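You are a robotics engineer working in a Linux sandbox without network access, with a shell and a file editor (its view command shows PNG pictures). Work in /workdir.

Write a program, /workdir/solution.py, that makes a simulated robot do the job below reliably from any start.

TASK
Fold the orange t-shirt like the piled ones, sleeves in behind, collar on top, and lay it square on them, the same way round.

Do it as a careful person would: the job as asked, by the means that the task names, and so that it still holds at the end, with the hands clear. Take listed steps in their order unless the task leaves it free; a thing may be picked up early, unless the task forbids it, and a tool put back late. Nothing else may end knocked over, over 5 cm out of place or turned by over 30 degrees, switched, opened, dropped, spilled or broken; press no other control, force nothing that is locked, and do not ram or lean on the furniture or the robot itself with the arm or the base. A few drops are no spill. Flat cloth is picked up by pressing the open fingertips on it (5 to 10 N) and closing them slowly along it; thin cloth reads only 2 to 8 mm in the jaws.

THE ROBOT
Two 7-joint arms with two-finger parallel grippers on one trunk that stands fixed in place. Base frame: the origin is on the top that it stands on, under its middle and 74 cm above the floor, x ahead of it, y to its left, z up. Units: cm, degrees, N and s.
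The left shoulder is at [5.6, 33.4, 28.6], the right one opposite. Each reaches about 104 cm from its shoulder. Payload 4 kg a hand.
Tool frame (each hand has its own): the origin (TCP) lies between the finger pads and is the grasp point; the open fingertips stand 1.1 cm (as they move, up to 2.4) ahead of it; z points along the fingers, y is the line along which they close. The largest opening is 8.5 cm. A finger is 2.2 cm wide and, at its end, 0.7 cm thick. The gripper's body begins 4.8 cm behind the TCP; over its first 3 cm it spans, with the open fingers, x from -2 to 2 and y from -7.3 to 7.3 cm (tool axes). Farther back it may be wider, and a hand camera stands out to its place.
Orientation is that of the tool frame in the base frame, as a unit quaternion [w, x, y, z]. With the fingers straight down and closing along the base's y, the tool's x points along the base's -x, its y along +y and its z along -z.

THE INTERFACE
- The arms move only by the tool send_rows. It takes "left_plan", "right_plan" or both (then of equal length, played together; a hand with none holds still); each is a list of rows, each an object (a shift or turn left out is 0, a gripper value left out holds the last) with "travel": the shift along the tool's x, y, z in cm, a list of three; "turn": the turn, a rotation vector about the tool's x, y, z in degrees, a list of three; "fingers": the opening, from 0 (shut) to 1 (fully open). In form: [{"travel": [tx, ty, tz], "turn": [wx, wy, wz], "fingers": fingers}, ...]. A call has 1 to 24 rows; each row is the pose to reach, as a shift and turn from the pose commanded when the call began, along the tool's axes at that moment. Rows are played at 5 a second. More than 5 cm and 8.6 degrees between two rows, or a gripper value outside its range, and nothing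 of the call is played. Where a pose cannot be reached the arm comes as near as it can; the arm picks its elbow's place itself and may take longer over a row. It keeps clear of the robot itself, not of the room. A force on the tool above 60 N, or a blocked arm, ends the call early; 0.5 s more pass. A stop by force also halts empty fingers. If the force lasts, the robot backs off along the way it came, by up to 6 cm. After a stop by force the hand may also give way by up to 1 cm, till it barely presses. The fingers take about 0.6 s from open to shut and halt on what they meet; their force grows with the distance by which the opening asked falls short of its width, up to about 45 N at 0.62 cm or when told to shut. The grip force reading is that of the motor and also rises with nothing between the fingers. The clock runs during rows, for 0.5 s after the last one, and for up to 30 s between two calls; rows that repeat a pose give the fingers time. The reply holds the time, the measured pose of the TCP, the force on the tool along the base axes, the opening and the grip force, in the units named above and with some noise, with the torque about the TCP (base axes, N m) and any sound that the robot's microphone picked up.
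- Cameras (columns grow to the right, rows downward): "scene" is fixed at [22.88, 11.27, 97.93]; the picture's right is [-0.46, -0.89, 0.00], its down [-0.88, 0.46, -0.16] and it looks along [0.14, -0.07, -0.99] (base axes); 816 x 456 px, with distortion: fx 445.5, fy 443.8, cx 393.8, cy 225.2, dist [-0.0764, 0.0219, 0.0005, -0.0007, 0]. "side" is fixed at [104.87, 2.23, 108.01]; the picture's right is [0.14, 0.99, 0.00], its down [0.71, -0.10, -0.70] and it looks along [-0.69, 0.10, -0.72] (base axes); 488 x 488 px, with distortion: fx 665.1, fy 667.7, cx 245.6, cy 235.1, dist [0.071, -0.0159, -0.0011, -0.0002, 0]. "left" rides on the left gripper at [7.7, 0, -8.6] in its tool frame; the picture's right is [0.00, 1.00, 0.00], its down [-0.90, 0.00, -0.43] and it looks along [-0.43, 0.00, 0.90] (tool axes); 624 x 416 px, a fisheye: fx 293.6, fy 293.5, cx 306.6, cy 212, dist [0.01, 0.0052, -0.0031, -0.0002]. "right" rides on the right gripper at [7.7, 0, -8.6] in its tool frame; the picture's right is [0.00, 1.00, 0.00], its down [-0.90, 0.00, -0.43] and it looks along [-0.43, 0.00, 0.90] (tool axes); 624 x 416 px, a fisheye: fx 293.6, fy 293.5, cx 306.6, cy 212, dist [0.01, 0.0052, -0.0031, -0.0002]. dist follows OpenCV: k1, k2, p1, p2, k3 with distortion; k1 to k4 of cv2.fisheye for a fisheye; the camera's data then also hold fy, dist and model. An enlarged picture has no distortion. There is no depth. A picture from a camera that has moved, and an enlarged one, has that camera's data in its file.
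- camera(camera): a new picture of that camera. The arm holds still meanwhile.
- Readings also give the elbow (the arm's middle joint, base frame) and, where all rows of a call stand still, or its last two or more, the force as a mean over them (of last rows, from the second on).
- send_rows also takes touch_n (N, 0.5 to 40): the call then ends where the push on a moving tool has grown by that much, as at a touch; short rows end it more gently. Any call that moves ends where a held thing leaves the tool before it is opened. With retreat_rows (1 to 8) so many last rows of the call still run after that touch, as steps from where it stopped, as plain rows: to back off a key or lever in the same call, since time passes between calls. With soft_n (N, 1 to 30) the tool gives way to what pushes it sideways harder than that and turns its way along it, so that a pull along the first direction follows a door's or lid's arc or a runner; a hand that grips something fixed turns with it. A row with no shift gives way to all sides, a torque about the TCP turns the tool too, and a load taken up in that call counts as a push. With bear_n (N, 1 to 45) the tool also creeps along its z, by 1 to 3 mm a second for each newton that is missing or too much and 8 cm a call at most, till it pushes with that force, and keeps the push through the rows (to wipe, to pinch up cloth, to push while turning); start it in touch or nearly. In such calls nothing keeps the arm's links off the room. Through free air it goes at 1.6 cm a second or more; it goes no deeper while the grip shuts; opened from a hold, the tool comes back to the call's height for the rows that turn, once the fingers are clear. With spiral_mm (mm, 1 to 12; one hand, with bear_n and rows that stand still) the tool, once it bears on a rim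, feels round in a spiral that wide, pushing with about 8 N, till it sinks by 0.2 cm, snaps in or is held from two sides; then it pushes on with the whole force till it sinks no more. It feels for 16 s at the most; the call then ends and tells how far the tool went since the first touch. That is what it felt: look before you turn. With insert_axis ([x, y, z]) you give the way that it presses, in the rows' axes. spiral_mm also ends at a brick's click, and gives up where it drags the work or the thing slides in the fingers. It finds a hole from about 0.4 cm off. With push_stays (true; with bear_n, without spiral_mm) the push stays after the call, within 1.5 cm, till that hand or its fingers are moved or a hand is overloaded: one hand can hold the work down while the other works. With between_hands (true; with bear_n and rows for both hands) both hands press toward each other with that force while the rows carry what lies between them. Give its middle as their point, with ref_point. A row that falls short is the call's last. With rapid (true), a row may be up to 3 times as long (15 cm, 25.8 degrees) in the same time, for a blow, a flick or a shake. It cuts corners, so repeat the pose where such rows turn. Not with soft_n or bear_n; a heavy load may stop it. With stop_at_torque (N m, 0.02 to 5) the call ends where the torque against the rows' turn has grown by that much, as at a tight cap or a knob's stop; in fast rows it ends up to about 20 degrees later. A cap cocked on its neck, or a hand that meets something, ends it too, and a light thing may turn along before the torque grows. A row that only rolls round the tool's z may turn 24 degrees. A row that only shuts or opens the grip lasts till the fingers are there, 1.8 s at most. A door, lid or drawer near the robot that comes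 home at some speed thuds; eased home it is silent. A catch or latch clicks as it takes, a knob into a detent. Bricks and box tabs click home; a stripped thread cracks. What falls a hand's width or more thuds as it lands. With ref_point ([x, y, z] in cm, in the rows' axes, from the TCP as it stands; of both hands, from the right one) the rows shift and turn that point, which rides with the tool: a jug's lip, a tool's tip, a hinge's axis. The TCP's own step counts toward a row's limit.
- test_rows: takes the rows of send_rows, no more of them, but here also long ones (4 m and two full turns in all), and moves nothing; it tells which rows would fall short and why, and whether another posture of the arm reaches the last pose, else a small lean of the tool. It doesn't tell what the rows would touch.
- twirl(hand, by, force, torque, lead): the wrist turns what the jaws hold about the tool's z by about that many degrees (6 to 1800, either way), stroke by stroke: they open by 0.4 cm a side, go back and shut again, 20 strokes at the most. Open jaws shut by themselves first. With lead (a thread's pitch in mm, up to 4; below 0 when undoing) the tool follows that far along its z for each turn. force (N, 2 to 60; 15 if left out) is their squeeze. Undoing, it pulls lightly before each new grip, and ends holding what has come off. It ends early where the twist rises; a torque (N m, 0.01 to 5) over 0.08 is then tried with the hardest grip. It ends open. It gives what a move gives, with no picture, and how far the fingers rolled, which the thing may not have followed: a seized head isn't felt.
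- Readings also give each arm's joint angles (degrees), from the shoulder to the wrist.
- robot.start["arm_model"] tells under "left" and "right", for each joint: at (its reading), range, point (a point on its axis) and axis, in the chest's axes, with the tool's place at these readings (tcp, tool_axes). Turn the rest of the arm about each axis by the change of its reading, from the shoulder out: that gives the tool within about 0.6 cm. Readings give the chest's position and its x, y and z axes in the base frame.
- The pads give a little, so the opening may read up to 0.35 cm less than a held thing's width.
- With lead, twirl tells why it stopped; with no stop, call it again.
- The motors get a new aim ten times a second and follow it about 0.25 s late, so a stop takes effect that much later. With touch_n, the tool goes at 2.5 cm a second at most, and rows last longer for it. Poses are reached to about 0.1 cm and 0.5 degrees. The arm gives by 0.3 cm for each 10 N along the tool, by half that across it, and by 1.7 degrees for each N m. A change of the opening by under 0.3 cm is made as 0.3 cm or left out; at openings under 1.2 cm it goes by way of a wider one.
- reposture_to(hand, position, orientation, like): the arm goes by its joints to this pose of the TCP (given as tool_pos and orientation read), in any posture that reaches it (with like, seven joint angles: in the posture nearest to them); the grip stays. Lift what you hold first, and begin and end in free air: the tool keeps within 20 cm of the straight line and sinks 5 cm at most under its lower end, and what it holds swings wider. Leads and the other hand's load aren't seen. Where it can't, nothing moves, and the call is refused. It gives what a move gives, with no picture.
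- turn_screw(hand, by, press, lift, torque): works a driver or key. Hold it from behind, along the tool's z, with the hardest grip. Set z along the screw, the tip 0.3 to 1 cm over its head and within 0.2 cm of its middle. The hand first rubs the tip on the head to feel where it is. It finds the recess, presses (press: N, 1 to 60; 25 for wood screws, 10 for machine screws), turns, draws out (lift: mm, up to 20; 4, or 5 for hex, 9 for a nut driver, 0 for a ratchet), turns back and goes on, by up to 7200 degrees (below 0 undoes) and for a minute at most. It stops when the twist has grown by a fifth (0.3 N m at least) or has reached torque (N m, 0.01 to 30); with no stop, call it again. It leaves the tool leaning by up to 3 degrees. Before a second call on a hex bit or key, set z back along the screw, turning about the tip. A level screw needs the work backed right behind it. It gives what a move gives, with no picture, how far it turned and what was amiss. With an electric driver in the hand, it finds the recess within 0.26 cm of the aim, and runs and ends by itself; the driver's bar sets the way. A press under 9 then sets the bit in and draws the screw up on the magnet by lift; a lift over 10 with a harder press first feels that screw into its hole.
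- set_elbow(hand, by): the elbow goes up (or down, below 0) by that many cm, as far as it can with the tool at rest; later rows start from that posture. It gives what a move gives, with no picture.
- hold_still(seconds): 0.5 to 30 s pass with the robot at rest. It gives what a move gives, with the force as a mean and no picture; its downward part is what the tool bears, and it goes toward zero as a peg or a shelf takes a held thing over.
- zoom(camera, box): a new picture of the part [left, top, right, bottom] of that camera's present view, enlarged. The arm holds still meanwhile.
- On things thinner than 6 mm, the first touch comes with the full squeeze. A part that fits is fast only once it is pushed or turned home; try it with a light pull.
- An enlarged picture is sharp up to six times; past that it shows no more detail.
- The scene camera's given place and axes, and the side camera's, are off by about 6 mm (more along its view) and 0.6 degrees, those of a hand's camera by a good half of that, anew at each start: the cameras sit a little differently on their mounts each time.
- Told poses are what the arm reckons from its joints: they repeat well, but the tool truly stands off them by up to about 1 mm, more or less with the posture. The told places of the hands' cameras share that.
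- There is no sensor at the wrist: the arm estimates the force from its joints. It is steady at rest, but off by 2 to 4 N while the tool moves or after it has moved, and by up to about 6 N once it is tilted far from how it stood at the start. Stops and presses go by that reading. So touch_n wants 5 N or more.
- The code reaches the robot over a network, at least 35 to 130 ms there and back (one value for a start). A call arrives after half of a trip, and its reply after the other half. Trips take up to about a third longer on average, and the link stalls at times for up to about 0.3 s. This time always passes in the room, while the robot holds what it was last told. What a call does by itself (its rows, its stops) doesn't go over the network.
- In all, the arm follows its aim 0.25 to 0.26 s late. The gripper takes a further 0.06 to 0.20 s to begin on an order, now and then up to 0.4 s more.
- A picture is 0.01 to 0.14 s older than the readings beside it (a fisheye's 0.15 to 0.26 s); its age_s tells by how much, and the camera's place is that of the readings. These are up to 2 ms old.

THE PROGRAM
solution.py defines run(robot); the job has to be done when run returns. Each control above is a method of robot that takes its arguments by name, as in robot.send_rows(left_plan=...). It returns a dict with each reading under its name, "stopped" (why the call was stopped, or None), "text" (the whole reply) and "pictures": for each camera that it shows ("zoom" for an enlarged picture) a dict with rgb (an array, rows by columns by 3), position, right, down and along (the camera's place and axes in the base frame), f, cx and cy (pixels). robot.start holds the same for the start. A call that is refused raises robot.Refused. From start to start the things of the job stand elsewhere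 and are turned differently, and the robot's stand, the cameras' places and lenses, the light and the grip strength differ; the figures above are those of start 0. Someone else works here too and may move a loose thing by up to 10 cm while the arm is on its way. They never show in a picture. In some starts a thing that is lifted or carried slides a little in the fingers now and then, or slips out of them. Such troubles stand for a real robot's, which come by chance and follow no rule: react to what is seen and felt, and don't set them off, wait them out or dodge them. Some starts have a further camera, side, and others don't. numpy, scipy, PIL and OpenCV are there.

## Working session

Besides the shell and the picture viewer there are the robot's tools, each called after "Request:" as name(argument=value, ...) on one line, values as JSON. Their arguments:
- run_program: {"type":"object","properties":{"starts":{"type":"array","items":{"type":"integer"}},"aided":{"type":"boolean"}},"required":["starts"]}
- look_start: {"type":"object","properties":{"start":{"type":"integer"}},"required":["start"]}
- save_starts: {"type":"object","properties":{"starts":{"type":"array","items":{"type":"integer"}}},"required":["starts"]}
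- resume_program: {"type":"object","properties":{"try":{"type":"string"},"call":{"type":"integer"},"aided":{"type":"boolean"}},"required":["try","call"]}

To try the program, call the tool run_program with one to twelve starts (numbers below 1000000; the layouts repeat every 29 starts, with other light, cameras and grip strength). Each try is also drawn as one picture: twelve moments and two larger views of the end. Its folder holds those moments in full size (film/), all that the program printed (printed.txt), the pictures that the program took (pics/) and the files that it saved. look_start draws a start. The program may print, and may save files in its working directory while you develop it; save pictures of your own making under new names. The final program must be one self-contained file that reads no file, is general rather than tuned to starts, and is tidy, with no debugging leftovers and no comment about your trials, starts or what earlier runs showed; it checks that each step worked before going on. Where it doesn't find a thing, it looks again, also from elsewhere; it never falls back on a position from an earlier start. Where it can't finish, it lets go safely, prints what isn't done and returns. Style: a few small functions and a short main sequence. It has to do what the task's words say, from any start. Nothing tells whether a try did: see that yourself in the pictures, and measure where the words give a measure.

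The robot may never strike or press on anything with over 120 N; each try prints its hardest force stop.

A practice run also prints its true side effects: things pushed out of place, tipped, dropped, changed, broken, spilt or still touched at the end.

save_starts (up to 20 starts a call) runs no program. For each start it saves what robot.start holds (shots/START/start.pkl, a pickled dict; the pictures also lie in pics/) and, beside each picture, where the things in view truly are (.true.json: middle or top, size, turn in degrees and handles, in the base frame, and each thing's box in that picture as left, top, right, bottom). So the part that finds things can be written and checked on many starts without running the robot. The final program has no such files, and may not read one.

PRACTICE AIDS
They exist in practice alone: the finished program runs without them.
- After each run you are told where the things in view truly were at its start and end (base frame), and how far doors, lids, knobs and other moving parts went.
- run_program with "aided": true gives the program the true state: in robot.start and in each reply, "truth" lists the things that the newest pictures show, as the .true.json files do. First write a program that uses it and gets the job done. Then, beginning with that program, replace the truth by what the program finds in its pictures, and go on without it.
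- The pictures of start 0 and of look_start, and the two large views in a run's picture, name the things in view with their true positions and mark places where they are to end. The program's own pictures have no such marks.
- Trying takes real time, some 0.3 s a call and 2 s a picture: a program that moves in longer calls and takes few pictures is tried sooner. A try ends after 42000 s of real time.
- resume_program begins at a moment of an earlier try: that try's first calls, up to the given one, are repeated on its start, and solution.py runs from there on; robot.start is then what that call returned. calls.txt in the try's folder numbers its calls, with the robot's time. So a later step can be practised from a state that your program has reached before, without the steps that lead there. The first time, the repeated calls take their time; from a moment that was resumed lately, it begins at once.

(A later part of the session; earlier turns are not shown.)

```bash
cd /workdir; cat dev/cloth.py; cat dev/mock1.py; cat dev/harness.py; cat dev/build.py; cat dev/variants.py; cat tmp/v.py
```

```text
import numpy as np,cv2
from scipy.spatial import Delaunay
from scipy.spatial.transform import Rotation as Rot
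from jit import C
xy=lambda z:np.stack([np.real(z),np.imag(z)],-1)
HALF=[-1.7,-1.4+2.6j,5.35j,-4.2+14j,-12.7+24.3j,-18.6+20.3j,-17.4+15.3j,-41.5+15.3j]
def mesh(h,kind):
    poly=np.array(HALF+list(np.conj(HALF[:0:-1]))); P=xy(poly).astype(np.float32); ins=lambda z:cv2.pointPolygonTest(P,(z.real,z.imag),True)
    b=np.concatenate([p+(q-p)*np.arange(n)/n for p,q in zip(poly,np.roll(poly,-1)) for n in [max(1,round(abs(q-p)/h))]])
    hy=30.6/round(30.6/h); hx=24.1/round(24.1/h); rng=np.random.default_rng(1)
    if kind=='grid': g=[complex(-41.5+i*hx,-15.3+j*hy+(1e-3*(i%2)*(-1)**j)) for i in range(40) for j in range(-10,40)]
    else: g=[complex(-41.5+i*h*.866,-15.3+(j+.5*(i%2))*hy)+.12*h*complex(*rng.normal(size=2)) for i in range(40) for j in range(-10,40)]
    uv=np.r_[b,[z for z in g if ins(z)>.48*h]]; T=Delaunay(xy(uv)).simplices; T=np.array([t for t in T if ins(uv[t].mean())>.2])
    sg=((uv[T[:,1]]-uv[T[:,0]]).conj()*(uv[T[:,2]]-uv[T[:,0]])).imag; T[sg<0]=T[sg<0][:,::-1]
    return uv,T,np.abs(sg)/2
def contact(idx,w,d,dist):  # push points apart along d with friction
    return ''.join('    '+l+'\n' for l in [f'nr={d}/({dist}+1e-9); pen=min(TH-{dist},0.02)*KC','rel='+'+'.join(f'({a})*(Q[{i}]-P[{i}])' for i,a in zip(idx,w)),
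      'rel=rel-nr*dot(rel,nr); u=nr*pen-rel*min(1.0,MUS*pen/(sqrt(dot(rel,rel))+1e-12))','u=u/('+'+'.join(f'({a})*({a})*IM[{i}]' for i,a in zip(idx,w))+')']+[f'Q[{i}]+=u*(({a})*IM[{i}])' for i,a in zip(idx,w)])
SEG='''d1=Q[b]-Q[a]; d2=Q[d]-Q[c]; r=Q[a]-Q[c]; aa=dot(d1,d1); ee=dot(d2,d2); ff=dot(d2,r); cc=dot(d1,r); bb=dot(d1,d2)
s=min(max((bb*ff-cc*ee)/(aa*ee-bb*bb+1e-6),0.0),1.0); t=min(max((bb*s+ff)/ee,0.0),1.0); s=min(max((bb*t-cc)/aa,0.0),1.0); g=r+d1*s-d2*t; dd=dot(g,g)'''
TRI='''d1=Q[c]-Q[b]; d2=Q[d]-Q[b]; r=Q[a]-Q[b]; aa=dot(d1,d1); ee=dot(d2,d2); bb=dot(d1,d2); cc=dot(d1,r); ff=dot(d2,r); dd=1.0/(aa*ee-bb*bb+1e-9)
s=(ee*cc-bb*ff)*dd; t=(aa*ff-bb*cc)*dd; g=r-d1*s-d2*t; dd=dot(g,g)'''
ind=lambda t,n:''.join(' '*n+l+'\n' for l in t.strip('\n').split('\n'))
BROAD='''
for i in range(NT):
  p=(Q[T[3*i]]+Q[T[3*i+1]]+Q[T[3*i+2]])/3.0; TC[i]=p
for i in range(NE): EC[i]=(Q[E[2*i]]+Q[E[2*i+1]])*0.5
M=PAR[0]; n=0
for i in range(NT):
  p=TC[i]; R=TR[i]+M; R=R*R; b=T[3*i]; c=T[3*i+1]; d=T[3*i+2]
  for a in range(N):
    r=Q[a]-p
    if dot(r,r)<R and a!=b and a!=c and a!=d:
'''+ind(TRI,6)+'''
      lo=-0.05-(M-TH)/HH
      if dd<M*M and s>lo and t>lo and 1.0-s-t>lo and n<MAXC:
        VT[4*n]=a; VT[4*n+1]=b; VT[4*n+2]=c; VT[4*n+3]=d; n+=1
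CN[0]=n; n=0
for i in range(NE):
  p=EC[i]; R=L[i]*0.5+M; a=E[2*i]; b=E[2*i+1]
  for j in range(i+1,NE):
    r=EC[j]-p; R2=R+L[j]*0.5
    if dot(r,r)<R2*R2:
      c=E[2*j]; d=E[2*j+1]
      if a!=c and a!=d and b!=c and b!=d:
'''+ind(SEG,8)+'''
        if dd<M*M and n<MAXC:
          EE[4*n]=a; EE[4*n+1]=b; EE[4*n+2]=c; EE[4*n+3]=d; n+=1
CN[1]=n
'''
STEP='''
for it in range(CN[2]):
  f=(it+1.0)/CN[2]
  for k in range(NH):
    a=H[4*k]; b=H[4*k+1]; c=H[4*k+2]; d=H[4*k+3]; w=HK[k]
    g=(Q[a]+V[a]*BD)*X(w)+(Q[b]+V[b]*BD)*Y(w)+(Q[c]+V[c]*BD)*Z(w)+(Q[d]+V[d]*BD)*W(w)
    F[a]-=g*X(w); F[b]-=g*Y(w); F[c]-=g*Z(w); F[d]-=g*W(w)
  for i in range(N):
    v=V[i]; v=v+(F[i]*IM[i]-vec(0.0,0.0,981.0)-v*DRAG-NR[i]*(dot(NR[i],v)*AIR))*DT; F[i]=0.0; P[i]=Q[i]; Q[i]+=v*DT
  for k in range(NE):
    a=E[2*k]; b=E[2*k+1]; g=Q[a]-Q[b]; l=sqrt(dot(g,g))+1e-9; u=g*((L[k]-l)/(l*(IM[a]+IM[b])))
    if l<L[k]: u=u*KCOMP
    else: u=u*KS
    Q[a]+=u*IM[a]; Q[b]-=u*IM[b]
  for k in range(CN[0]):
    a=VT[4*k]; b=VT[4*k+1]; c=VT[4*k+2]; d=VT[4*k+3]
'''+ind(TRI,4)+'''
    if dd>TH*TH or s<0.0 or t<0.0 or s+t>1.0: continue
    dd=sqrt(dd)
'''+contact('abcd',['1.0','s+t-1.0','-s','-t'],'g','dd')+'''
  for k in range(CN[1]):
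    a=EE[4*k]; b=EE[4*k+1]; c=EE[4*k+2]; d=EE[4*k+3]
'''+ind(SEG,4)+'''
    if dd>TH*TH: continue
    dd=sqrt(dd)
'''+contact('abcd',['1.0-s','s','t-1.0','-t'],'g','dd')+'''
  for k in range(CN[4]):
    j=BS[2*k]; o=6*BS[2*k+1]; a=SI[3*j]; b=SI[3*j+1]; c=SI[3*j+2]; w=SW[j]
    p=Q[a]*X(w)+Q[b]*Y(w)+Q[c]*Z(w); r=p-BOX[o]-BOX[o+5]*f; r=vec(dot(r,BOX[o+1]),dot(r,BOX[o+2]),dot(r,BOX[o+3])); hs=BOX[o+4]; rad=BR[BS[2*k+1]]
    g=r-max(min(r,hs),-hs); dd=sqrt(dot(g,g))
    if dd>rad or dd<1e-6: continue
    nr=(BOX[o+1]*X(g)+BOX[o+2]*Y(g)+BOX[o+3]*Z(g))/dd; pen=min(rad-dd,0.03)
    rel=p-P[a]*X(w)-P[b]*Y(w)-P[c]*Z(w)-BOX[o+5]/CN[2]; rel=rel-nr*dot(rel,nr)
    u=(nr*pen-rel*min(1.0,BM[BS[2*k+1]]*pen/(sqrt(dot(rel,rel))+1e-12)))/dot(w,w); Q[a]+=u*X(w); Q[b]+=u*Y(w); Q[c]+=u*Z(w)
  for k in range(CN[3]):
    a=PI[3*k]; b=PI[3*k+1]; c=PI[3*k+2]; w=PW[k]
    u=(PA[k]+(PB[k]-PA[k])*f-Q[a]*X(w)-Q[b]*Y(w)-Q[c]*Z(w))*KP/dot(w,w); Q[a]+=u*X(w); Q[b]+=u*Y(w); Q[c]+=u*Z(w); PF[k]+=u
  for i in range(N):
    pen=FL[i]-Z(Q[i])
    if pen>0.0:
      rel=(Q[i]-P[i])*vec(1.0,1.0,0.0); Q[i]+=vec(0.0,0.0,pen)-rel*min(1.0,MUT*pen/(sqrt(dot(rel,rel))+1e-12))
    v=(Q[i]-P[i])/DT; V[i]=v*min(1.0,250.0/(sqrt(dot(v,v))+1e-9))
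'''
RASTER='''
for k in range(NT):
  a=SP[T[3*k]]; b=SP[T[3*k+1]]; c=SP[T[3*k+2]]; lo=max(min(a,b,c),0.0); hi=min(max(a,b,c)+1.0,SZ[0]); ar=Z(cross(b-a,c-a))
  if abs(ar)<1e-9: continue
  for y in range(int(Y(lo)),int(Y(hi))):
    for x in range(int(X(lo)),int(X(hi))):
      p=vec(x,y,0.0); s=Z(cross(p-a,c-a))/ar; t=Z(cross(b-a,p-a))/ar
      if s>=0.0 and t>=0.0 and s+t<=1.0:
        z=Z(a+(b-a)*s+(c-a)*t); j=y*CN[5]+x
        if z>Z(IMG[j]): IMG[j]=vec(s,t,z); ID[j]=k
'''
DEF=dict(h=2.3,kind='hex',B=12.0,MUT=.6,MUS=.6,DRAG=1.0,AIR=3.0,KCOMP=.01,KS=1.0,KC=.5,KP=.7,TH=.38,DT=.0005,BD=.002,MUF=.6)
class Cloth:
    def __init__(s,**k):
        s.p=p={**DEF,**k}; s.uv,s.T,A=mesh(p['h'],p['kind']); T=s.T; n=len(s.uv); m=np.bincount(T.ravel(),np.repeat(A/3,3)); m=(m+m.mean())/2; ed={}
        for t in T:
            for j in range(3): ed.setdefault(tuple(sorted((t[j],t[j-1]))),[]).append(t[j-2])
        s.E=E=np.array(list(ed)); H,K=[],[]; cot=lambda a,b:(a*np.conj(b)).real/abs((a*np.conj(b)).imag); s.m=m
        for (i,j),o in ed.items():
            if len(o)==2:
                x0,x1,x2,x3=s.uv[[i,j,*o]]; c1,c2,c3,c4=cot(x1-x0,x2-x0),cot(x1-x0,x3-x0),cot(x0-x1,x2-x1),cot(x0-x1,x3-x1)
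                a=(abs(((x1-x0)*np.conj(x2-x0)).imag)+abs(((x1-x0)*np.conj(x3-x0)).imag))/2; H.append([i,j,*o]); K.append(np.array([c3+c4,c1+c2,-c1-c3,-c2-c4])*np.sqrt(981*p['B']/a))
        i32=lambda a:np.ascontiguousarray(a,np.int32).ravel(); z4=lambda n:np.zeros((n,4)); zi=lambda n:np.zeros(n,np.int32)
        SI=np.r_[np.repeat(np.arange(n)[:,None],3,1),E[:,[0,1,1]],E[:,[0,1,1]],T]; SW=np.r_[np.tile([1.,0,0,0],(n,1)),np.tile([1/3,2/3,0,0],(len(E),1)),np.tile([2/3,1/3,0,0],(len(E),1)),np.tile([1/3,1/3,1/3,0],(len(T),1))]
        s.SI,s.SW=SI,SW
        s.e=e=dict({a:float(b) for a,b in p.items() if a.isupper()},N=n,NT=len(T),NE=len(E),NH=len(H),MAXC=30000,HH=p['h']*.8,Q=z4(n),P=z4(n),V=z4(n),F=z4(n),NR=z4(n),IM=1/m,FL=np.full(n,.1),T=i32(T),E=i32(E),H=i32(H),HK=np.array(K),
            L=np.abs(s.uv[E[:,0]]-s.uv[E[:,1]]),TC=z4(len(T)),EC=z4(len(E)),TR=np.abs(s.uv[T]-s.uv[T].mean(1)[:,None]).max(1),VT=zi(120004),EE=zi(120004),CN=zi(8),PAR=np.zeros(4),
            SI=i32(SI),SW=SW.copy(),BS=zi(40000),BOX=z4(6*20),BR=np.zeros(20),BM=np.zeros(20),PI=zi(900),PW=z4(300),PA=z4(300),PB=z4(300),PF=z4(300),SP=z4(n),SZ=z4(1),IMG=z4(720*720),ID=zi(720*720))
        s.broad,s.kernel,s.raster=C(BROAD,e),C(STEP,e),C(RASTER,e); s.x=e['Q'][:,:3]; s.v=e['V'][:,:3]; s.flat(0,1)
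    def flat(s,origin,ahead,up=True): s.x[:]=np.c_[xy(origin+ahead*(s.uv if up else s.uv.conj())),np.full(len(s.uv),.1)]; s.v[:]=0
    def normals(s,x=None):
        X=(s.x if x is None else x)[s.T]; f=np.cross(X[:,1]-X[:,0],X[:,2]-X[:,0]); n=np.stack([np.bincount(s.T.ravel(),np.repeat(f[:,k],3)) for k in range(3)],1); return n/(np.linalg.norm(n,axis=1)[:,None]+1e-9),f
    def step(s,T,pins=None,boxes=(),floor=None):
        "pins: (idx n*3, w n*3, from, to); boxes: (centre, axes rows, half, shift, radius, mu, vertices only)"
        e=s.e; CN=e['CN']; CN[2]=round(T/s.p['DT']); CN[3]=0; s.k=getattr(s,'k',0)+1
        if s.k%3==1: e['NR'][:,:3]=s.normals()[0]
        dv=s.v-s.v.mean(0); e['PAR'][0]=s.p['TH']+min(.12+1.5*T*np.sqrt((dv*dv).sum(1).max()),.6); s.broad()
        if pins is not None:
            i,w,a,b=pins; CN[3]=n=len(i); e['PI'][:3*n]=i.ravel(); e['PW'][:n,:3]=w; e['PA'][:n,:3]=a; e['PB'][:n,:3]=b; e['PF'][:]=0
        if floor is not None: e['FL'][:]=floor(s.x)
        n=0; pts=None; lo,hi=s.x.min(0),s.x.max(0)
        for k,(c,R,hs,sh,rad,mu,vonly) in enumerate(boxes):
            ext=np.abs(R).T@hs+rad+1.5
            if (c+ext<lo).any() or (c-ext>hi).any(): continue
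            if not vonly and pts is None: pts=np.einsum('ijk,ij->ik',s.x[s.SI],s.SW[:,:3])
            j=np.flatnonzero((np.abs(((s.x if vonly else pts)-c)@R.T)<hs+rad+1.2).all(1)); e['BOX'][6*k:6*k+6,:3]=[c,*R,hs,sh]; e['BR'][k]=rad; e['BM'][k]=mu
            e['BS'][2*n:2*(n+len(j)):2]=j; e['BS'][2*n+1:2*(n+len(j)):2]=k; n+=len(j)
        CN[4]=n; s.kernel()
    def hits(s,p,d=(0,0,1)):
        "layers met by the vertical line through p, top first: (tri, bary, z)"
        X=s.x[s.T]; a=X[:,0,:2]; u=X[:,1,:2]-a; v=X[:,2,:2]-a; r=p[:2]-a; cr=lambda a,b:a[:,0]*b[:,1]-a[:,1]*b[:,0]; A=cr(u,v)+1e-12; b1=cr(r,v)/A; b2=cr(u,r)/A
        k=np.flatnonzero((b1>=0)&(b2>=0)&(b1+b2<=1)); W=np.c_[1-b1-b2,b1,b2][k]; z=(X[k,:,2]*W).sum(1); return [(k[j],W[j],z[j]) for j in np.argsort(-z)]
    def draw(s,sp,H,W,x=None):
        "rasterise screen points (col,row,nearness): mask, uv, normal (3), front?, position"
        e=s.e; x=s.x if x is None else x; e['SP'][:,:3]=sp; e['SZ'][0]=[W,H,0,0]; e['CN'][5]=W; e['IMG'][:H*W]=-1e9; e['ID'][:H*W]=-1; s.raster()
        ID=e['ID'][:H*W]; m=ID>=0; k=ID[m]; b=e['IMG'][:H*W][m]; w=np.c_[1-b[:,0]-b[:,1],b[:,:2]]; t=s.T[k]; n,f=s.normals(x); S=sp[s.T]; ar=np.cross(S[:,1]-S[:,0],S[:,2]-S[:,0])[:,2]
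        f=f/(np.linalg.norm(f,axis=1)[:,None]+1e-9); nn=np.einsum('ijk,ij->ik',n[t],w)+.6*f[k]
        return m.reshape(H,W),(s.uv[t]*w).sum(1),nn/np.linalg.norm(nn,axis=1)[:,None],ar[k]<0,np.einsum('ijk,ij->ik',x[t],w)
    def colours(s,uv,n,front,pos,shade=True):
        col=np.where(front[:,None],[215.,95,40],[190.,75,35]); col[front&(np.abs(uv+12)<3.8)]=(225,210,40)
        if shade:
            P=xy(np.array(HALF+list(np.conj(HALF[:0:-1])))); z=uv.real+1j*np.abs(uv.imag)
            col[(np.abs(z+.0-3.0)<8.2)|(uv.real<-40)|(((z-HALF[4])/(HALF[5]-HALF[4])).imag<.2)&(z.imag>17)]*=.72
            col*=(.55+.5*np.abs(n@[.45,.35,.82]))[:,None]
        return np.clip(col,0,255)
    def picture(s,centre=None,S=5,half=34,tilt=0,azim=0,extra=None,x=None):
        x=s.x if x is None else x; c=np.r_[(x.max(0)+x.min(0))[:2]/2,x[:,2].max()/2*bool(tilt)] if centre is None else np.r_[centre.real,centre.imag,x[:,2].max()/2*bool(tilt)]
        R=(Rot.from_euler('z',azim,degrees=True)*Rot.from_euler('y',-tilt,degrees=True)).as_matrix(); N=int(2*half*S)
        def pr(p): q=(p-c)@R; return np.stack([N/2-S*q[...,1],N/2-S*q[...,0],q[...,2]],-1)
        im=np.full((N,N,3),(200,175,130),np.uint8)
        for X in range(-20,90,10):
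            for Y in range(-80,81,10): cv2.circle(im,tuple(pr(np.array([X,Y,0]))[:2].astype(int).tolist()),1,(60,60,60),-1)
        for poly,col in (extra or []):
            if len(poly)>2: cv2.fillPoly(im,[pr(poly)[:,:2].astype(np.int32)],col)
        m,*a=s.draw(pr(x),N,N,x); im[m]=s.colours(*a); Z=np.full((N,N),-99.,np.float32); Z[m]=pr(a[3])[:,2]
        ao=np.clip(cv2.dilate(Z,np.ones((3,3)))-Z,0,1.2)*m; im=(im*(1-.55*ao/1.2)[...,None]).astype(np.uint8)
        for poly,col in (extra or []):
            if len(poly)==2: cv2.line(im,*[tuple(q) for q in pr(poly)[:,:2].astype(int).tolist()],col,3)
        return im[...,::-1].copy()
import sys,os,pickle,json,time,types,numpy as np,cv2
os.environ.setdefault('OMP_NUM_THREADS','1'); cv2.setNumThreads(1)
sys.path.insert(0,'/workdir/dev')
from scipy import sparse
from scipy.spatial import Delaunay
from scipy.spatial.transform import Rotation as Rot, Slerp
import cam, build
from sheet import sheet
STAND={**{i:'A' for i in (0,1,3,7,8,10,11,13,14,16,17,19,24,28)},**{i:'B' for i in (2,4,5,6,15,18,20,21,22,23,25,26,27)},9:'C',12:'C'}
def load(*extra):
    S=types.ModuleType('S'); exec(compile(build.build(*extra),'solution.py','exec'),S.__dict__); open('/workdir/tmp/built.py','w').write(build.build(*extra)); return S
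def tables(S):
    f='/workdir/tmp/tables.pkl'
    if not os.path.exists(f):
        pickle.dump({k:S.find_table([cam.load(f'/workdir/runs/011_start{n}/pics/{p}.png') for p in ('005_left','006_right')]) for k,n in (('A',290),('B',292),('C',299))},open(f,'wb'))
    return pickle.load(open(f,'rb'))
class Cloth:
    def __init__(s,S):
        half=[-1.7,-1.4+2.6j,S.NECK,S.SHOULDER,S.CUFF,-18.6+20.3j,S.ARMPIT,S.HEM]; poly=np.array(half+list(np.conj(half[:0:-1])))
        h=1.9; b=np.concatenate([p+(q-p)*np.arange(n)/n for p,q in zip(poly,np.roll(poly,-1)) for n in [max(1,round(abs(q-p)/h))]])
        P=S.xy(poly).astype(np.float32); ins=lambda z:cv2.pointPolygonTest(P,(z.real,z.imag),True)
        g=[complex(-41.5+i*h*.866,(j+.5*(i%2))*h) for i in range(30) for j in range(-15,15)]
        s.uv=np.r_[b,[z for z in g if ins(z)>1.1]]; U=S.xy(s.uv); T=Delaunay(U).simplices; s.T=T=np.array([t for t in T if ins(s.uv[t].mean())>.2])
        ed={}
        for t in T:
            for k in range(3): ed.setdefault(tuple(sorted((t[k],t[k-1]))),[]).append(t[k-2])
        E=np.array(list(ed)); n=len(U); m=len(E)
        s.D=sparse.csr_matrix((np.r_[np.ones(m),-np.ones(m)],(np.r_[np.arange(m),np.arange(m)],np.r_[E[:,0],E[:,1]])),(m,n)); s.Dt=s.D.T.tocsr(); s.l0=np.abs(s.D@s.uv)
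        K=np.zeros((n,n)); cot=lambda a,b:(a*np.conj(b)).real/abs((a*np.conj(b)).imag)
        for (i,j),o in ed.items():
            if len(o)==2:
                x0,x1,x2,x3=s.uv[[i,j,*o]]; c1,c2,c3,c4=cot(x1-x0,x2-x0),cot(x1-x0,x3-x0),cot(x0-x1,x2-x1),cot(x0-x1,x3-x1)
                A=(abs(((x1-x0)*np.conj(x2-x0)).imag)+abs(((x1-x0)*np.conj(x3-x0)).imag))/2
                k=np.array([c3+c4,c1+c2,-c1-c3,-c2-c4]); K[np.ix_([i,j,*o],[i,j,*o])]+=np.outer(k,k)/A
        s.K=sparse.csr_matrix(K*981*7.0/(h*h*.866)); s.x=np.c_[U,np.full(n,.1)]; s.v=0*s.x; s.air=np.zeros(n); s.t=0; s.f=0*s.x
        c=s.uv[T].mean(1); s.print=np.abs(c+12)<3.8; s.sg=np.sign(((s.uv[T[:,1]]-s.uv[T[:,0]]).conj()*(s.uv[T[:,2]]-s.uv[T[:,0]])).imag)
    def step(s,T,pins,floor):
        dt=1/1400; N=round(T/dt); x,v=s.x,s.v; x0=[x[i].copy() for i,_ in pins]
        for k in range(N):
            if k%20==0: fl=floor(x)
            d=s.D@x; l=np.sqrt(np.einsum('ij,ij->i',d,d)); f=-(s.Dt@(d*(5e5*(1-s.l0/l))[:,None]))-s.K@(x+.001*v); f[:,2]-=981
            v+=dt*(f-4*v); nx=x[:,2]+dt*v[:,2]; hit=(nx<fl)
            if hit.any():
                dv=np.minimum((fl-nx)/dt,np.abs(v[:,2])+10)*hit; v[:,2]+=dv; sp=np.hypot(v[:,0],v[:,1])+1e-9; v[:,:2]*=np.maximum(0,1-.5*dv/sp)[:,None]
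            for (i,p),a in zip(pins,x0): v[i]=(a+(p-a)*(k+1)/N-x[i])/dt
            x+=dt*v
        s.t+=T; s.air[x[:,2]>fl+1.5]=s.t; s.f=f
class Mock:
    class Refused(Exception): pass
    def __init__(s,S,i,name=None):
        s.S=S; s.start=pickle.load(open(f'/workdir/shots/{i%29}/start.pkl','rb')); s.st={k:v for k,v in s.start.items() if k!='pictures'}
        tr=json.load(open(f'/workdir/shots/{i%29}/pics/000_scene.true.json'))['things']; b=[t for t in tr if 'blue' in t['name']][0]
        s.top,s.foreign=tables(S)[STAND[i%29]]; S.find_table=lambda p:(s.top,s.foreign); S.from_above=s.above
        a=S.heading(b['yaw']+90); s.pile=S.Frame(complex(*b['centre'][:2]),a)
        s.c=c=Cloth(S); s.pins={}; s.film=[]; s.worst={}; s.cpu=0; s.touched=0; s.notes=[]; s.n=0
        f='/workdir/tmp/heap.pkl'
        if not os.path.exists(f):
            z=c.uv+20; z=z*np.exp(1.1j*(1-np.abs(z)/30))*.42; c.x=np.c_[S.xy(z),.1+0*z.real]; l0=c.l0
            c.x=np.c_[S.xy(c.uv),0*z.real+.1]
            for o,d,r in ((-27,1,.3),(9j,-1j,.4),(-9,-1+.3j,.5),(-13j,1j-.6,.5)):
                F=S.Frame(o,S.unit(d)); q=F.local(c.x[:,0]+1j*c.x[:,1]); m=q.real<0
                if o==-13j: m&=c.uv.real<-22
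                q=np.where(m,-q.real+1j*q.imag,q); c.x[:,:2]=S.xy(F.world(q)); c.x[m,2]+=r; c.air[m]+=1
            c.x[:,2]+=np.random.rand(len(c.x))*.3; c.step(2,[],lambda x:0*x[:,2]+.1); pickle.dump((c.x,c.air),open(f,'wb'))
        c.x,c.air=pickle.load(open(f,'rb')); c.v*=0; c.t=5; z=c.x[:,0]+1j*c.x[:,1]; z-=z.mean(); s1=z[np.argmin(np.abs(c.uv-np.conj(S.CUFF)))]
        o=tr[0]; ctr=complex(*o['centre'][:2]); tip=complex(*o['own_corners'][3][:2]); z=(z-s1)*S.unit(tip-ctr)/S.unit(s1)+tip+2*S.unit(tip-ctr); c.x[:,:2]=S.xy(z)
        s.clock=time.process_time()
    def floor(s,x):
        z=x[:,0]+1j*x[:,1]; q=s.pile.local(z); e=np.minimum(11.4-np.abs(q.real),9.4-np.abs(q.imag)); return .1+4.2*np.clip(e+1,0,1)
    def R(s,h): return Rot.from_quat(np.roll(s.st[h+'_orientation'],-1))
    def tip(s,h): return np.array(s.st[h+'_tool_pos'])+s.R(h).apply([0,0,2.4])
    def put(s,h,p,R): s.st[h+'_tool_pos']=list(p); s.st[h+'_orientation']=list(np.roll(R.as_quat(),1))
    def begin(s): d=time.process_time()-s.clock; s.cpu+=d; s.st['time_s']+=d; s.touched+=d*bool(s.pins); s.st['stopped']=None; s.n+=1; assert s.st['time_s']<TMAX
    def end(s,**k): s.clock=time.process_time(); return dict(s.st,text='',**k)
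    def reposture_to(s,hand,position,orientation,like=None):
        s.begin(); s.st[hand+'_tool_pos']=position; s.st[hand+'_orientation']=orientation; s.st['time_s']+=8; return s.end()
    def hold_still(s,seconds): s.begin(); s.advance(seconds); return s.end()
    def advance(s,T):
        s.st['time_s']+=T; s.touched+=T*bool(s.pins)
        if s.pins or np.abs(s.c.v).mean()>.15: s.c.step(T,[(i,s.tip(h)+s.R(h).apply(o)) for h,(i,o) in s.pins.items()],s.floor)
    def audit(s):
        S=s.S; B={}
        for h in S.HANDS:
            r=S.Rig.__new__(S.Rig); r.state=s.st; t=s.tip(h); r.yaw={h:S.bearing(complex(*t[:2])-S.BASE[h])}; P=r.pose(h); k,B[h]=S.posture(h,P); s.note('strain',k[0],(h,P.round()))
            s.note('wall',B[h][0,:10,0].max()+3 if s.top is tables_c else 0,h)
        s.note('clash',-S.gaps(B['left'],B['right'])[0,0],'')
    def note(s,k,v,what):
        if v<={'strain':8,'wall':70,'clash':-1}[k]: return
        f=sys._getframe(1); st=[]
        while f:
            if f.f_code.co_filename=='solution.py' and f.f_code.co_name not in ('call','move','run','lay_flat'): st.append(f.f_code.co_name[:6])
            f=f.f_back
        k=k[0]+':'+'/'.join(st[::-1][-3:])
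        if v>s.worst.get(k,(-99,))[0]: s.worst[k]=(round(float(v)),s.n,what if isinstance(what,str) else what[0][0]+str(what[1].astype(int).tolist()).replace(' ',''))
    def send_rows(s,left_plan=None,right_plan=None,touch_n=None,bear_n=None,**k):
        s.begin(); plans={h:p for h,p in (('left',left_plan),('right',right_plan)) if p}; json.dumps(plans)
        assert len({len(p) for p in plans.values()})==1 and all(len(p)<=24 for p in plans.values())
        base={h:(np.array(s.st[h+'_tool_pos']),s.R(h)) for h in plans}
        for rows in zip(*plans.values()):
            goal={}
            for h,r in zip(plans,rows):
                p0,R0=base[h]; p=p0+R0.apply(r['travel']); R=R0*Rot.from_rotvec(r['turn'],degrees=True); a=np.array(s.st[h+'_tool_pos'])
                assert np.linalg.norm(p-a)<=5 and np.degrees((s.R(h).inv()*R).magnitude())<=8.6,(p-a,np.degrees((s.R(h).inv()*R).magnitude())); goal[h]=(a,p,R)
                if 'fingers' in r:
                    w=r['fingers']*8.5; assert 0<=w<=8.5
                    if w>1 : s.pins.pop(h,None); s.st[h+'_grip_width']=w
                    elif h not in s.pins:
                        t=p+R.apply([0,0,2.4]); q=R.inv().apply(s.c.x-t); d=np.hypot(q[:,0],q[:,1]); i=np.flatnonzero((d<1.45)&(q[:,2]>-2.5)&(q[:,2]<1.6))
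                        s.st[h+'_grip_width']=.5*bool(len(i))
                        if len(i): s.pins[h]=(i,q[i]*[1,1,0]-[0,0,.3]); s.notes.append('%s@%s'%(h[0],np.unique(np.round(s.c.uv[i]/6)*6)[:4]))
            n=max(1,int(max(np.linalg.norm(p-a) for a,p,_ in goal.values())/.5)) if touch_n else 1
            for j in range(1,n+1):
                for h,(a,p,R) in goal.items(): s.put(h,a+(p-a)*j/n,R)
                s.advance(.2)
                if touch_n:
                    for h in goal:
                        t=s.tip(h); fl=s.floor(t[None])[0]
                        if t[2]<=fl+.1: s.put(h,np.array(s.st[h+'_tool_pos'])+[0,0,fl-t[2]],s.R(h)); s.st['stopped']='touch'
                        if h in s.pins and np.hypot(*s.c.f[s.pins[h][0],:2].sum(0))>1.2*981*len(s.c.x): s.st['stopped']='touch'
                    if s.st['stopped']: break
            s.audit()
            if s.st['stopped']: break
        s.advance(.7); return s.end()
    def camera(s,camera):
        if camera in ('scene','side'): s.begin(); return s.end(pictures={})
        s.begin(); R=s.R(camera); pic={k:v for k,v in s.start['pictures'][camera].items() if k!='rgb'}
        pic.update(position=np.array(s.st[camera+'_tool_pos'])+R.apply([7.7,0,-8.6]),right=R.apply([0,1,0]),down=R.apply([-.902,0,-.431]),along=R.apply([-.431,0,.902]),x=s.c.x.copy(),air=s.c.air.copy())
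        if pic['position'][2]>35:
            im=s.above(pic,.4,False)[...,::-1].copy()
            for h in s.S.HANDS: t=s.tip(h); cv2.circle(im,(int((t[1]+90)*4),int((t[0]+20)*4)),8,(0,0,0),2)
            s.film.append((im[40:360,100:620][::-1,::-1].copy(),'%d t%d'%(s.n,s.st['time_s'])))
        s.end(); return dict(pictures={camera:pic},text='',stopped=None)
    def above(s,pic,height,clip=True):
        S=s.S; im=np.where(s.top[...,None],np.uint8([190,165,120]),np.uint8([150,135,115])); C=pic['position']; c=s.c
        def px(P): q=C+(P-C)*((C[2]-height)/np.maximum(C[2]-P[...,2:],1)); return np.rint((q[...,1::-1]-[-90,-20])*4*4).astype(np.int32)
        shape=s.pile.world(np.array([-11-9j,-11+9j,9.5+9j,11+5.3j,9.3+2j,9.3-2j,11-5.3j,9.5-9j])); cv2.fillPoly(im,[px(np.c_[S.xy(shape),np.full(8,3.)])],(50,100,170),shift=2)
        X=pic['x'][c.T]; up=np.cross(X[:,1]-X[:,0],X[:,2]-X[:,0])[:,2]*c.sg>0; Q=px(X)
        for k in np.argsort(pic['air'][c.T].mean(1)+X[:,:,2].mean(1)): cv2.fillConvexPoly(im,Q[k],(215,200,30) if up[k] and c.print[k] else (200,85,35) if up[k] else (170,72,30),shift=2)
        if clip:
            p=cam.project(pic,np.dstack([S.MAP.real,S.MAP.imag,np.full(S.MAP.shape,height)])[::2,::2]); ok=(p[...,0]>0)&(p[...,0]<624)&(p[...,1]>0)&(p[...,1]<416)&~((p[...,1]>290)&(np.abs(p[...,0]-307)<190))
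            im=im*ok.repeat(2,0).repeat(2,1)[...,None]
        return im.astype(np.uint8)
def trial(i,extra=(),**consts):
    global tables_c
    S=load(*extra); S.__dict__.update(consts); m=Mock(S,i); tables_c=m.top if STAND[i%29]=='C' else None; t=time.time()
    S.print=lambda *a,**k:print(*a,**k) if k else m.notes.append(' '.join(map(str,a)))
    pw=S.plan_ways; m.costs=[]
    bc=S.broad_corner
    def bc2(scene,shirt):
        bc(scene,shirt); p=complex(*m.c.x[np.argmin(np.abs(m.c.uv-np.conj(S.CUFF)))][:2]); return S.outermost(scene,shirt,lambda r:-np.abs(r-p))
    S.broad_corner=bc2; pinch=S.pinch
    def pinch2(rig,scene,ways,*a,**k):
        m.notes.append('|%s c%.0f'%(sys._getframe(1).f_code.co_name[:6],sum(S.posture(h,w)[0].sum() for h,w in ways.items()))); return pinch(rig,scene,ways,*a,**k)
    S.pinch=pinch2
    try: S.run(m)
    except Exception:
        import traceback; 'TMAX' in traceback.format_exc() or traceback.print_exc(limit=-4)
    print(i,STAND[i%29],'t %d held %d cpu %.0f wall %d'%(m.st['time_s'],m.touched,m.cpu,time.time()-t),' '.join(n for n in m.notes if V or '@' not in n)[:300],'\n     ',' '.join('%s=%d#%d%s'%(k,*v) for k,v in m.worst.items()),flush=True)
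    cv2.imwrite(f'/workdir/tmp/mock{i}.png',sheet([f for f,_ in m.film[2:22]],4,350,[l for _,l in m.film[2:22]])); return m
V=0; TMAX=250
if __name__=='__main__':
    os.chdir('/workdir/tmp'); kw={a.split('=')[0]:eval(a.split('=')[1]) for a in sys.argv[1:] if '=' in a}; V=kw.pop('V',0)
    for a in sys.argv[1:]:
        if '=' not in a: trial(int(a),**kw)
import time as _time, sys as _sys
_LOG = open('log.txt', 'w'); _T0 = _time.time(); _N = [0]
def log(*a): print(*a, file=_LOG, flush=True)
def _r(v, n=1): return str(np.round(np.asarray(v, float), n).tolist()).replace(' ', '').replace('.0,', ',').replace('.0]', ']')
def _c(z): return '(%.1f,%.1f)' % (np.real(z), np.imag(z))
def _where():
    f = _sys._getframe(2); st = []
    while f:
        if f.f_globals is globals() and not f.f_code.co_name.startswith(('_', '<')) and f.f_code.co_name not in ('call', 'move', 'run', 'picture'): st.append(f.f_code.co_name)
        f = f.f_back
    return '/'.join(st[::-1][-3:])
class _Out(BaseException): pass
_call = Rig.call
def _logged(self, control, **k):
    if _time.time() - _T0 > WALL and not self.holding: raise _Out()
    r = _call(self, control, **k); _N[0] += 1
    head = '%d t%.1f w%d %s %s' % (_N[0], self.state['time_s'], _time.time() - _T0, _where(), k.get('camera', ''))
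    if control == 'camera':
        for t in r.get('truth') or []:
            if 'own_corners' in t: head += ' TRUTH own %s neck %s open %s top %s' % (_r(t['own_corners']), _r(t['neck']), t['lies_open'], t['top_z'])
    else:
        for h in HANDS:
            if h + '_plan' in k or k.get('hand') == h: head += ' | %s %s F%s w%s ff%.0f q%s' % (h[0], _r(self.pose(h)), _r(r[h + '_force'], 0), r[h + '_grip_width'], r[h + '_finger_force'], _r(r[h + '_joint angles'], 0))
        odd = [l for l in r['text'].split('\n') if l and not l.startswith(('left_', 'right_', 'chest', 'time', 'truth'))]
        if r['stopped'] or odd: head += ' !! %s %s' % (r['stopped'], str(odd)[:200] if not r['stopped'] else '')
    log(head); return r
Rig.call = _logged
def _spy(name, after):
    f = globals()[name]
    def _g(*a, **k):
        r = f(*a, **k); after(r, *a, **k); return r
    globals()[name] = _g
def _shots(r, rig, *a, **k):
    for c in ('scene', 'side'):
        if c in rig.robot.start['pictures']: rig.call('camera', camera=c)
_spy('carry', _shots)
_spy('match', lambda r, m, e, *a: log('   match n%d %.2f at %s %.0f area %d' % (sum(map(len, e)), r[1], _c(r[0].origin), bearing(r[0].ahead), area(m))))
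_spy('choose_site', lambda r, *a: log('   site %.1f %s %.0f' % (r[0], _c(r[1].origin), bearing(r[1].ahead))))
_spy('find_pile', lambda r, *a: log('   pile', r and '%s %.1f %.1f x %.1f' % (_c(r.frame.origin), bearing(r.frame.ahead), r.length, r.width)))
_spy('box_round', lambda r, *a: log('   box %s %.1f %.1f x %.1f' % (_c(r.frame.origin), bearing(r.frame.ahead), r.length, r.width)))
_run = run
def run(robot):
    v = VARIANTS.get(robot.start['left_tool_pos'][0], {}); globals().update(v); log(v)
    try: _run(robot)
    except _Out: print('wall')
    except Exception:
        import traceback; log(traceback.format_exc()); print('EXC')
WALL = 6000
VARIANTS = {}
import sys
src=''.join(open('/workdir/src/'+f).read() for f in ('a_base.py','b_see.py','c_arm.py','d_job.py'))
def build(*extra): return src+''.join('\n\n'+open('/workdir/dev/'+e).read() for e in extra)
if __name__=='__main__': open('/workdir/solution.py','w').write(build(*sys.argv[1:]))
import sys,pickle; sys.path.insert(0,'/workdir/dev'); import build
def write(V,wall=5400,extra=''):
    T={}
    for i,v in V.items():
        s=pickle.load(open(f'/workdir/shots/{i}/start.pkl','rb')); T[s['left_tool_pos'][0]]=v; print(i,'side' in s['pictures'],end='; ')
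    assert len(T)==len(V)
    open('/workdir/solution.py','w').write(build.build('harness.py')+'WALL = %d\nVARIANTS = %r\n'%(wall,T)+extra)
import sys; sys.path.insert(0,'/workdir/dev'); from variants import write
write({9:dict(GAPE=3.5,SHOULDER_GRIP=12.5,FACE_UP=8,FINISH=3),12:dict(GAPE=3.0,SHOULDER_GRIP=10,FACE_UP=-8,FINISH=5),
5:dict(GAPE=3.5,SHOULDER_GRIP=12.5,FACE_UP=-8,FINISH=1),20:dict(GAPE=3.0,SHOULDER_GRIP=10,FACE_UP=8,FINISH=6),
24:dict(GAPE=4.2,SHOULDER_GRIP=14,FACE_UP=0,FINISH=1),10:dict(GAPE=3.5,SHOULDER_GRIP=11,FACE_UP=0,FINISH=3)},4800)
```

```bash
cd /workdir; ls runs | tail -20; ls runs/013_start5 runs/013_start5/pics | head -80; cat dev/story.py; cat dev/cam.py
```

```text
011_start297
011_start299
011_start301
011_start302
011_start307
011_start308
011_start310
011_start312
012_start10
012_start12
012_start20
012_start24
012_start5
012_start9
013_start10
013_start12
013_start20
013_start24
013_start5
013_start9
runs/013_start5:
calls.txt
film
film.png
log.txt
pics
printed.txt
solution.py

runs/013_start5/pics:
000_left.json
000_left.png
000_right.json
000_right.png
000_scene.json
000_scene.png
000_side.json
000_side.png
005_left.json
005_left.png
006_right.json
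006_right.png
008_left.json
008_left.png
011_right.json
011_right.png
013_left.json
013_left.png
020_scene.json
020_scene.png
021_side.json
021_side.png
024_scene.json
024_scene.png
025_side.json
025_side.png
029_right.json
029_right.png
032_left.json
032_left.png
033_right.json
033_right.png
040_scene.json
040_scene.png
041_side.json
041_side.png
045_scene.json
045_scene.png
046_side.json
046_side.png
050_right.json
050_right.png
053_left.json
053_left.png
061_scene.json
061_scene.png
062_side.json
062_side.png
064_scene.json
064_scene.png
065_side.json
065_side.png
069_right.json
069_right.png
072_left.json
072_left.png
073_right.json
073_right.png
080_scene.json
080_scene.png
081_side.json
081_side.png
084_scene.json
084_scene.png
085_side.json
085_side.png
088_right.json
088_right.png
091_left.json
091_left.png
import sys,glob,os,re; sys.path.insert(0,'/workdir/dev')
from cam import *; from sheet import sheet; from tops import grid
def orange(a):
    a=a.astype(float)+6; return (np.log(a[...,0]/a[...,1])>0.4)&(a[...,0]>60)
def story(run,S=5,half=34,cols=4,lo=0,hi=999,out=None,dedupe=True):
    ims,labs,last=[],[],None
    for f in sorted(glob.glob(f'/workdir/runs/{run}/pics/*_left.png')+glob.glob(f'/workdir/runs/{run}/pics/*_right.png')):
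        n=int(os.path.basename(f)[:3]); p=load(f)
        if p['position'][2]<42 or n==0 or not lo<=n<=hi: continue
        m=orange(top(p,(-10,90),(-80,80),1,0.5))
        if m.sum()<200: continue
        if dedupe and last is not None and (m^last).sum()<0.1*m.sum(): continue
        last=m
        r,c=np.nonzero(m); x=int(90-np.median(r)); y=int(80-np.median(c))
        xr,yr=(x-half,x+half),(y-half,y+half)
        ims.append(grid(top(p,xr,yr,S,0.5),xr,yr,S)); labs.append(os.path.basename(f)[:-4])
    cv2.imwrite(out or '/workdir/tmp/story.png',sheet(ims,cols,None,labs)); print(labs)
if __name__=='__main__':
    k=dict(a.split('=') for a in sys.argv[2:]); story(sys.argv[1],**{a:(b if a=='out' else eval(b)) for a,b in k.items()})
import numpy as np, cv2, json, pickle
def project(pic, P):
    P=np.asarray(P,float); d=P-np.asarray(pic['position'])
    x=d@np.asarray(pic['right']); y=d@np.asarray(pic['down']); z=d@np.asarray(pic['along'])
    fy=pic.get('fy',pic['f']); k=pic.get('dist'); 
    if pic.get('model')=='fisheye':
        r=np.hypot(x,y)+1e-9; t=np.arctan2(r,z); t2=t*t
        td=t*(1+t2*(k[0]+t2*(k[1]+t2*(k[2]+t2*k[3]))))
        u,v=x/r*td,y/r*td; ok=t<1.15
    else:
        ok=z>1; z=np.maximum(z,1e-3); u,v=x/z,y/z; r2=u*u+v*v; ok&=r2<2.0
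        if k is not None and len(k):
            s=1+r2*(k[0]+r2*(k[1]+r2*k[4]))
            u,v=u*s+2*k[2]*u*v+k[3]*(r2+2*u*u), v*s+k[2]*(r2+2*v*v)+2*k[3]*u*v
    px=np.stack([u*pic['f']+pic['cx'],v*fy+pic['cy']],-1)
    return np.where(ok[...,None],px,-1e4)
def top(pic,xr=(-50,100),yr=(-90,90),s=3,z=0):
    xs=np.arange(xr[1],xr[0],-1/s); ys=np.arange(yr[1],yr[0],-1/s)
    X,Y=np.meshgrid(xs,ys,indexing='ij'); P=np.stack([X,Y,np.full_like(X,z)],-1)
    px=project(pic,P).astype(np.float32)
    return cv2.remap(pic['rgb'],px[...,0],px[...,1],cv2.INTER_CUBIC)
def load(path):
    p=json.load(open(path[:-4]+'.json')); p['rgb']=cv2.imread(path)[...,::-1].copy(); return p
def start(i): return pickle.load(open(f'/workdir/shots/{i}/start.pkl','rb'))
```

View /workdir/start0/pics/000_scene.png

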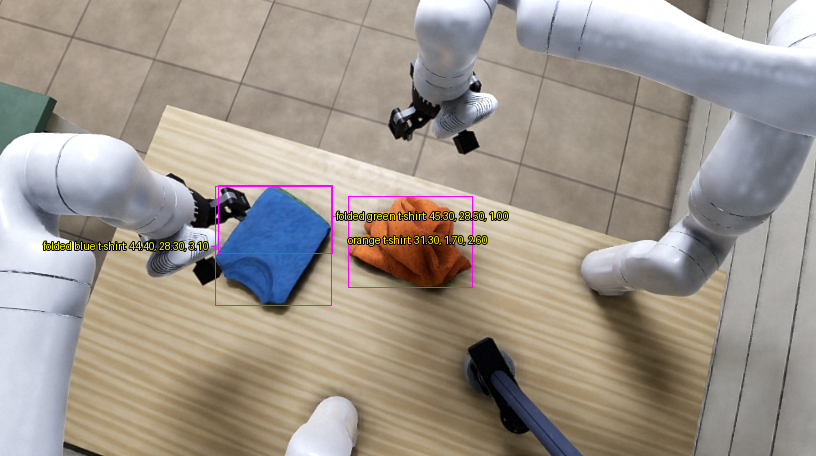

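```bash
cd /workdir; python3 dev/story.py 013_start5 S=5.5 half=34 lo=9 cols=4 out=/workdir/tmp/s5.png;  python3 dev/story.py 013_start20 S=5.5 half=34 lo=9 cols=4 out=/workdir/tmp/s20.png; python3 dev/story.py 013_start12 S=5.5 half=34 lo=9 cols=4 out=/workdir/tmp/s12.png; python3 dev/story.py 013_start24 S=5.5 half=34 lo=9 cols=4 out=/workdir/tmp/s24.png;python3 dev/story.py 013_start9 S=5.5 half=34 lo=9 cols=4 out=/workdir/tmp/s9.png;python3 dev/story.py 013_start10 S=5.5 half=34 lo=9 cols=4 out=/workdir/tmp/s10.png
```

```text
['011_right', '029_right', '050_right', '069_right', '088_right', '107_right', '125_right']
['010_right', '028_right', '050_right', '070_right', '088_right', '105_right', '120_right', '134_right']
['011_left', '030_left', '047_right', '068_left', '087_left', '104_left', '121_left', '138_left', '140_right']
['011_left', '030_left', '051_left', '070_left', '089_left', '105_left', '124_left']
['011_left', '030_left', '051_left', '069_left', '072_right', '089_right', '108_left', '122_left', '125_left']
['011_left', '030_left', '051_left', '074_left', '093_left', '111_left', '129_left']
```

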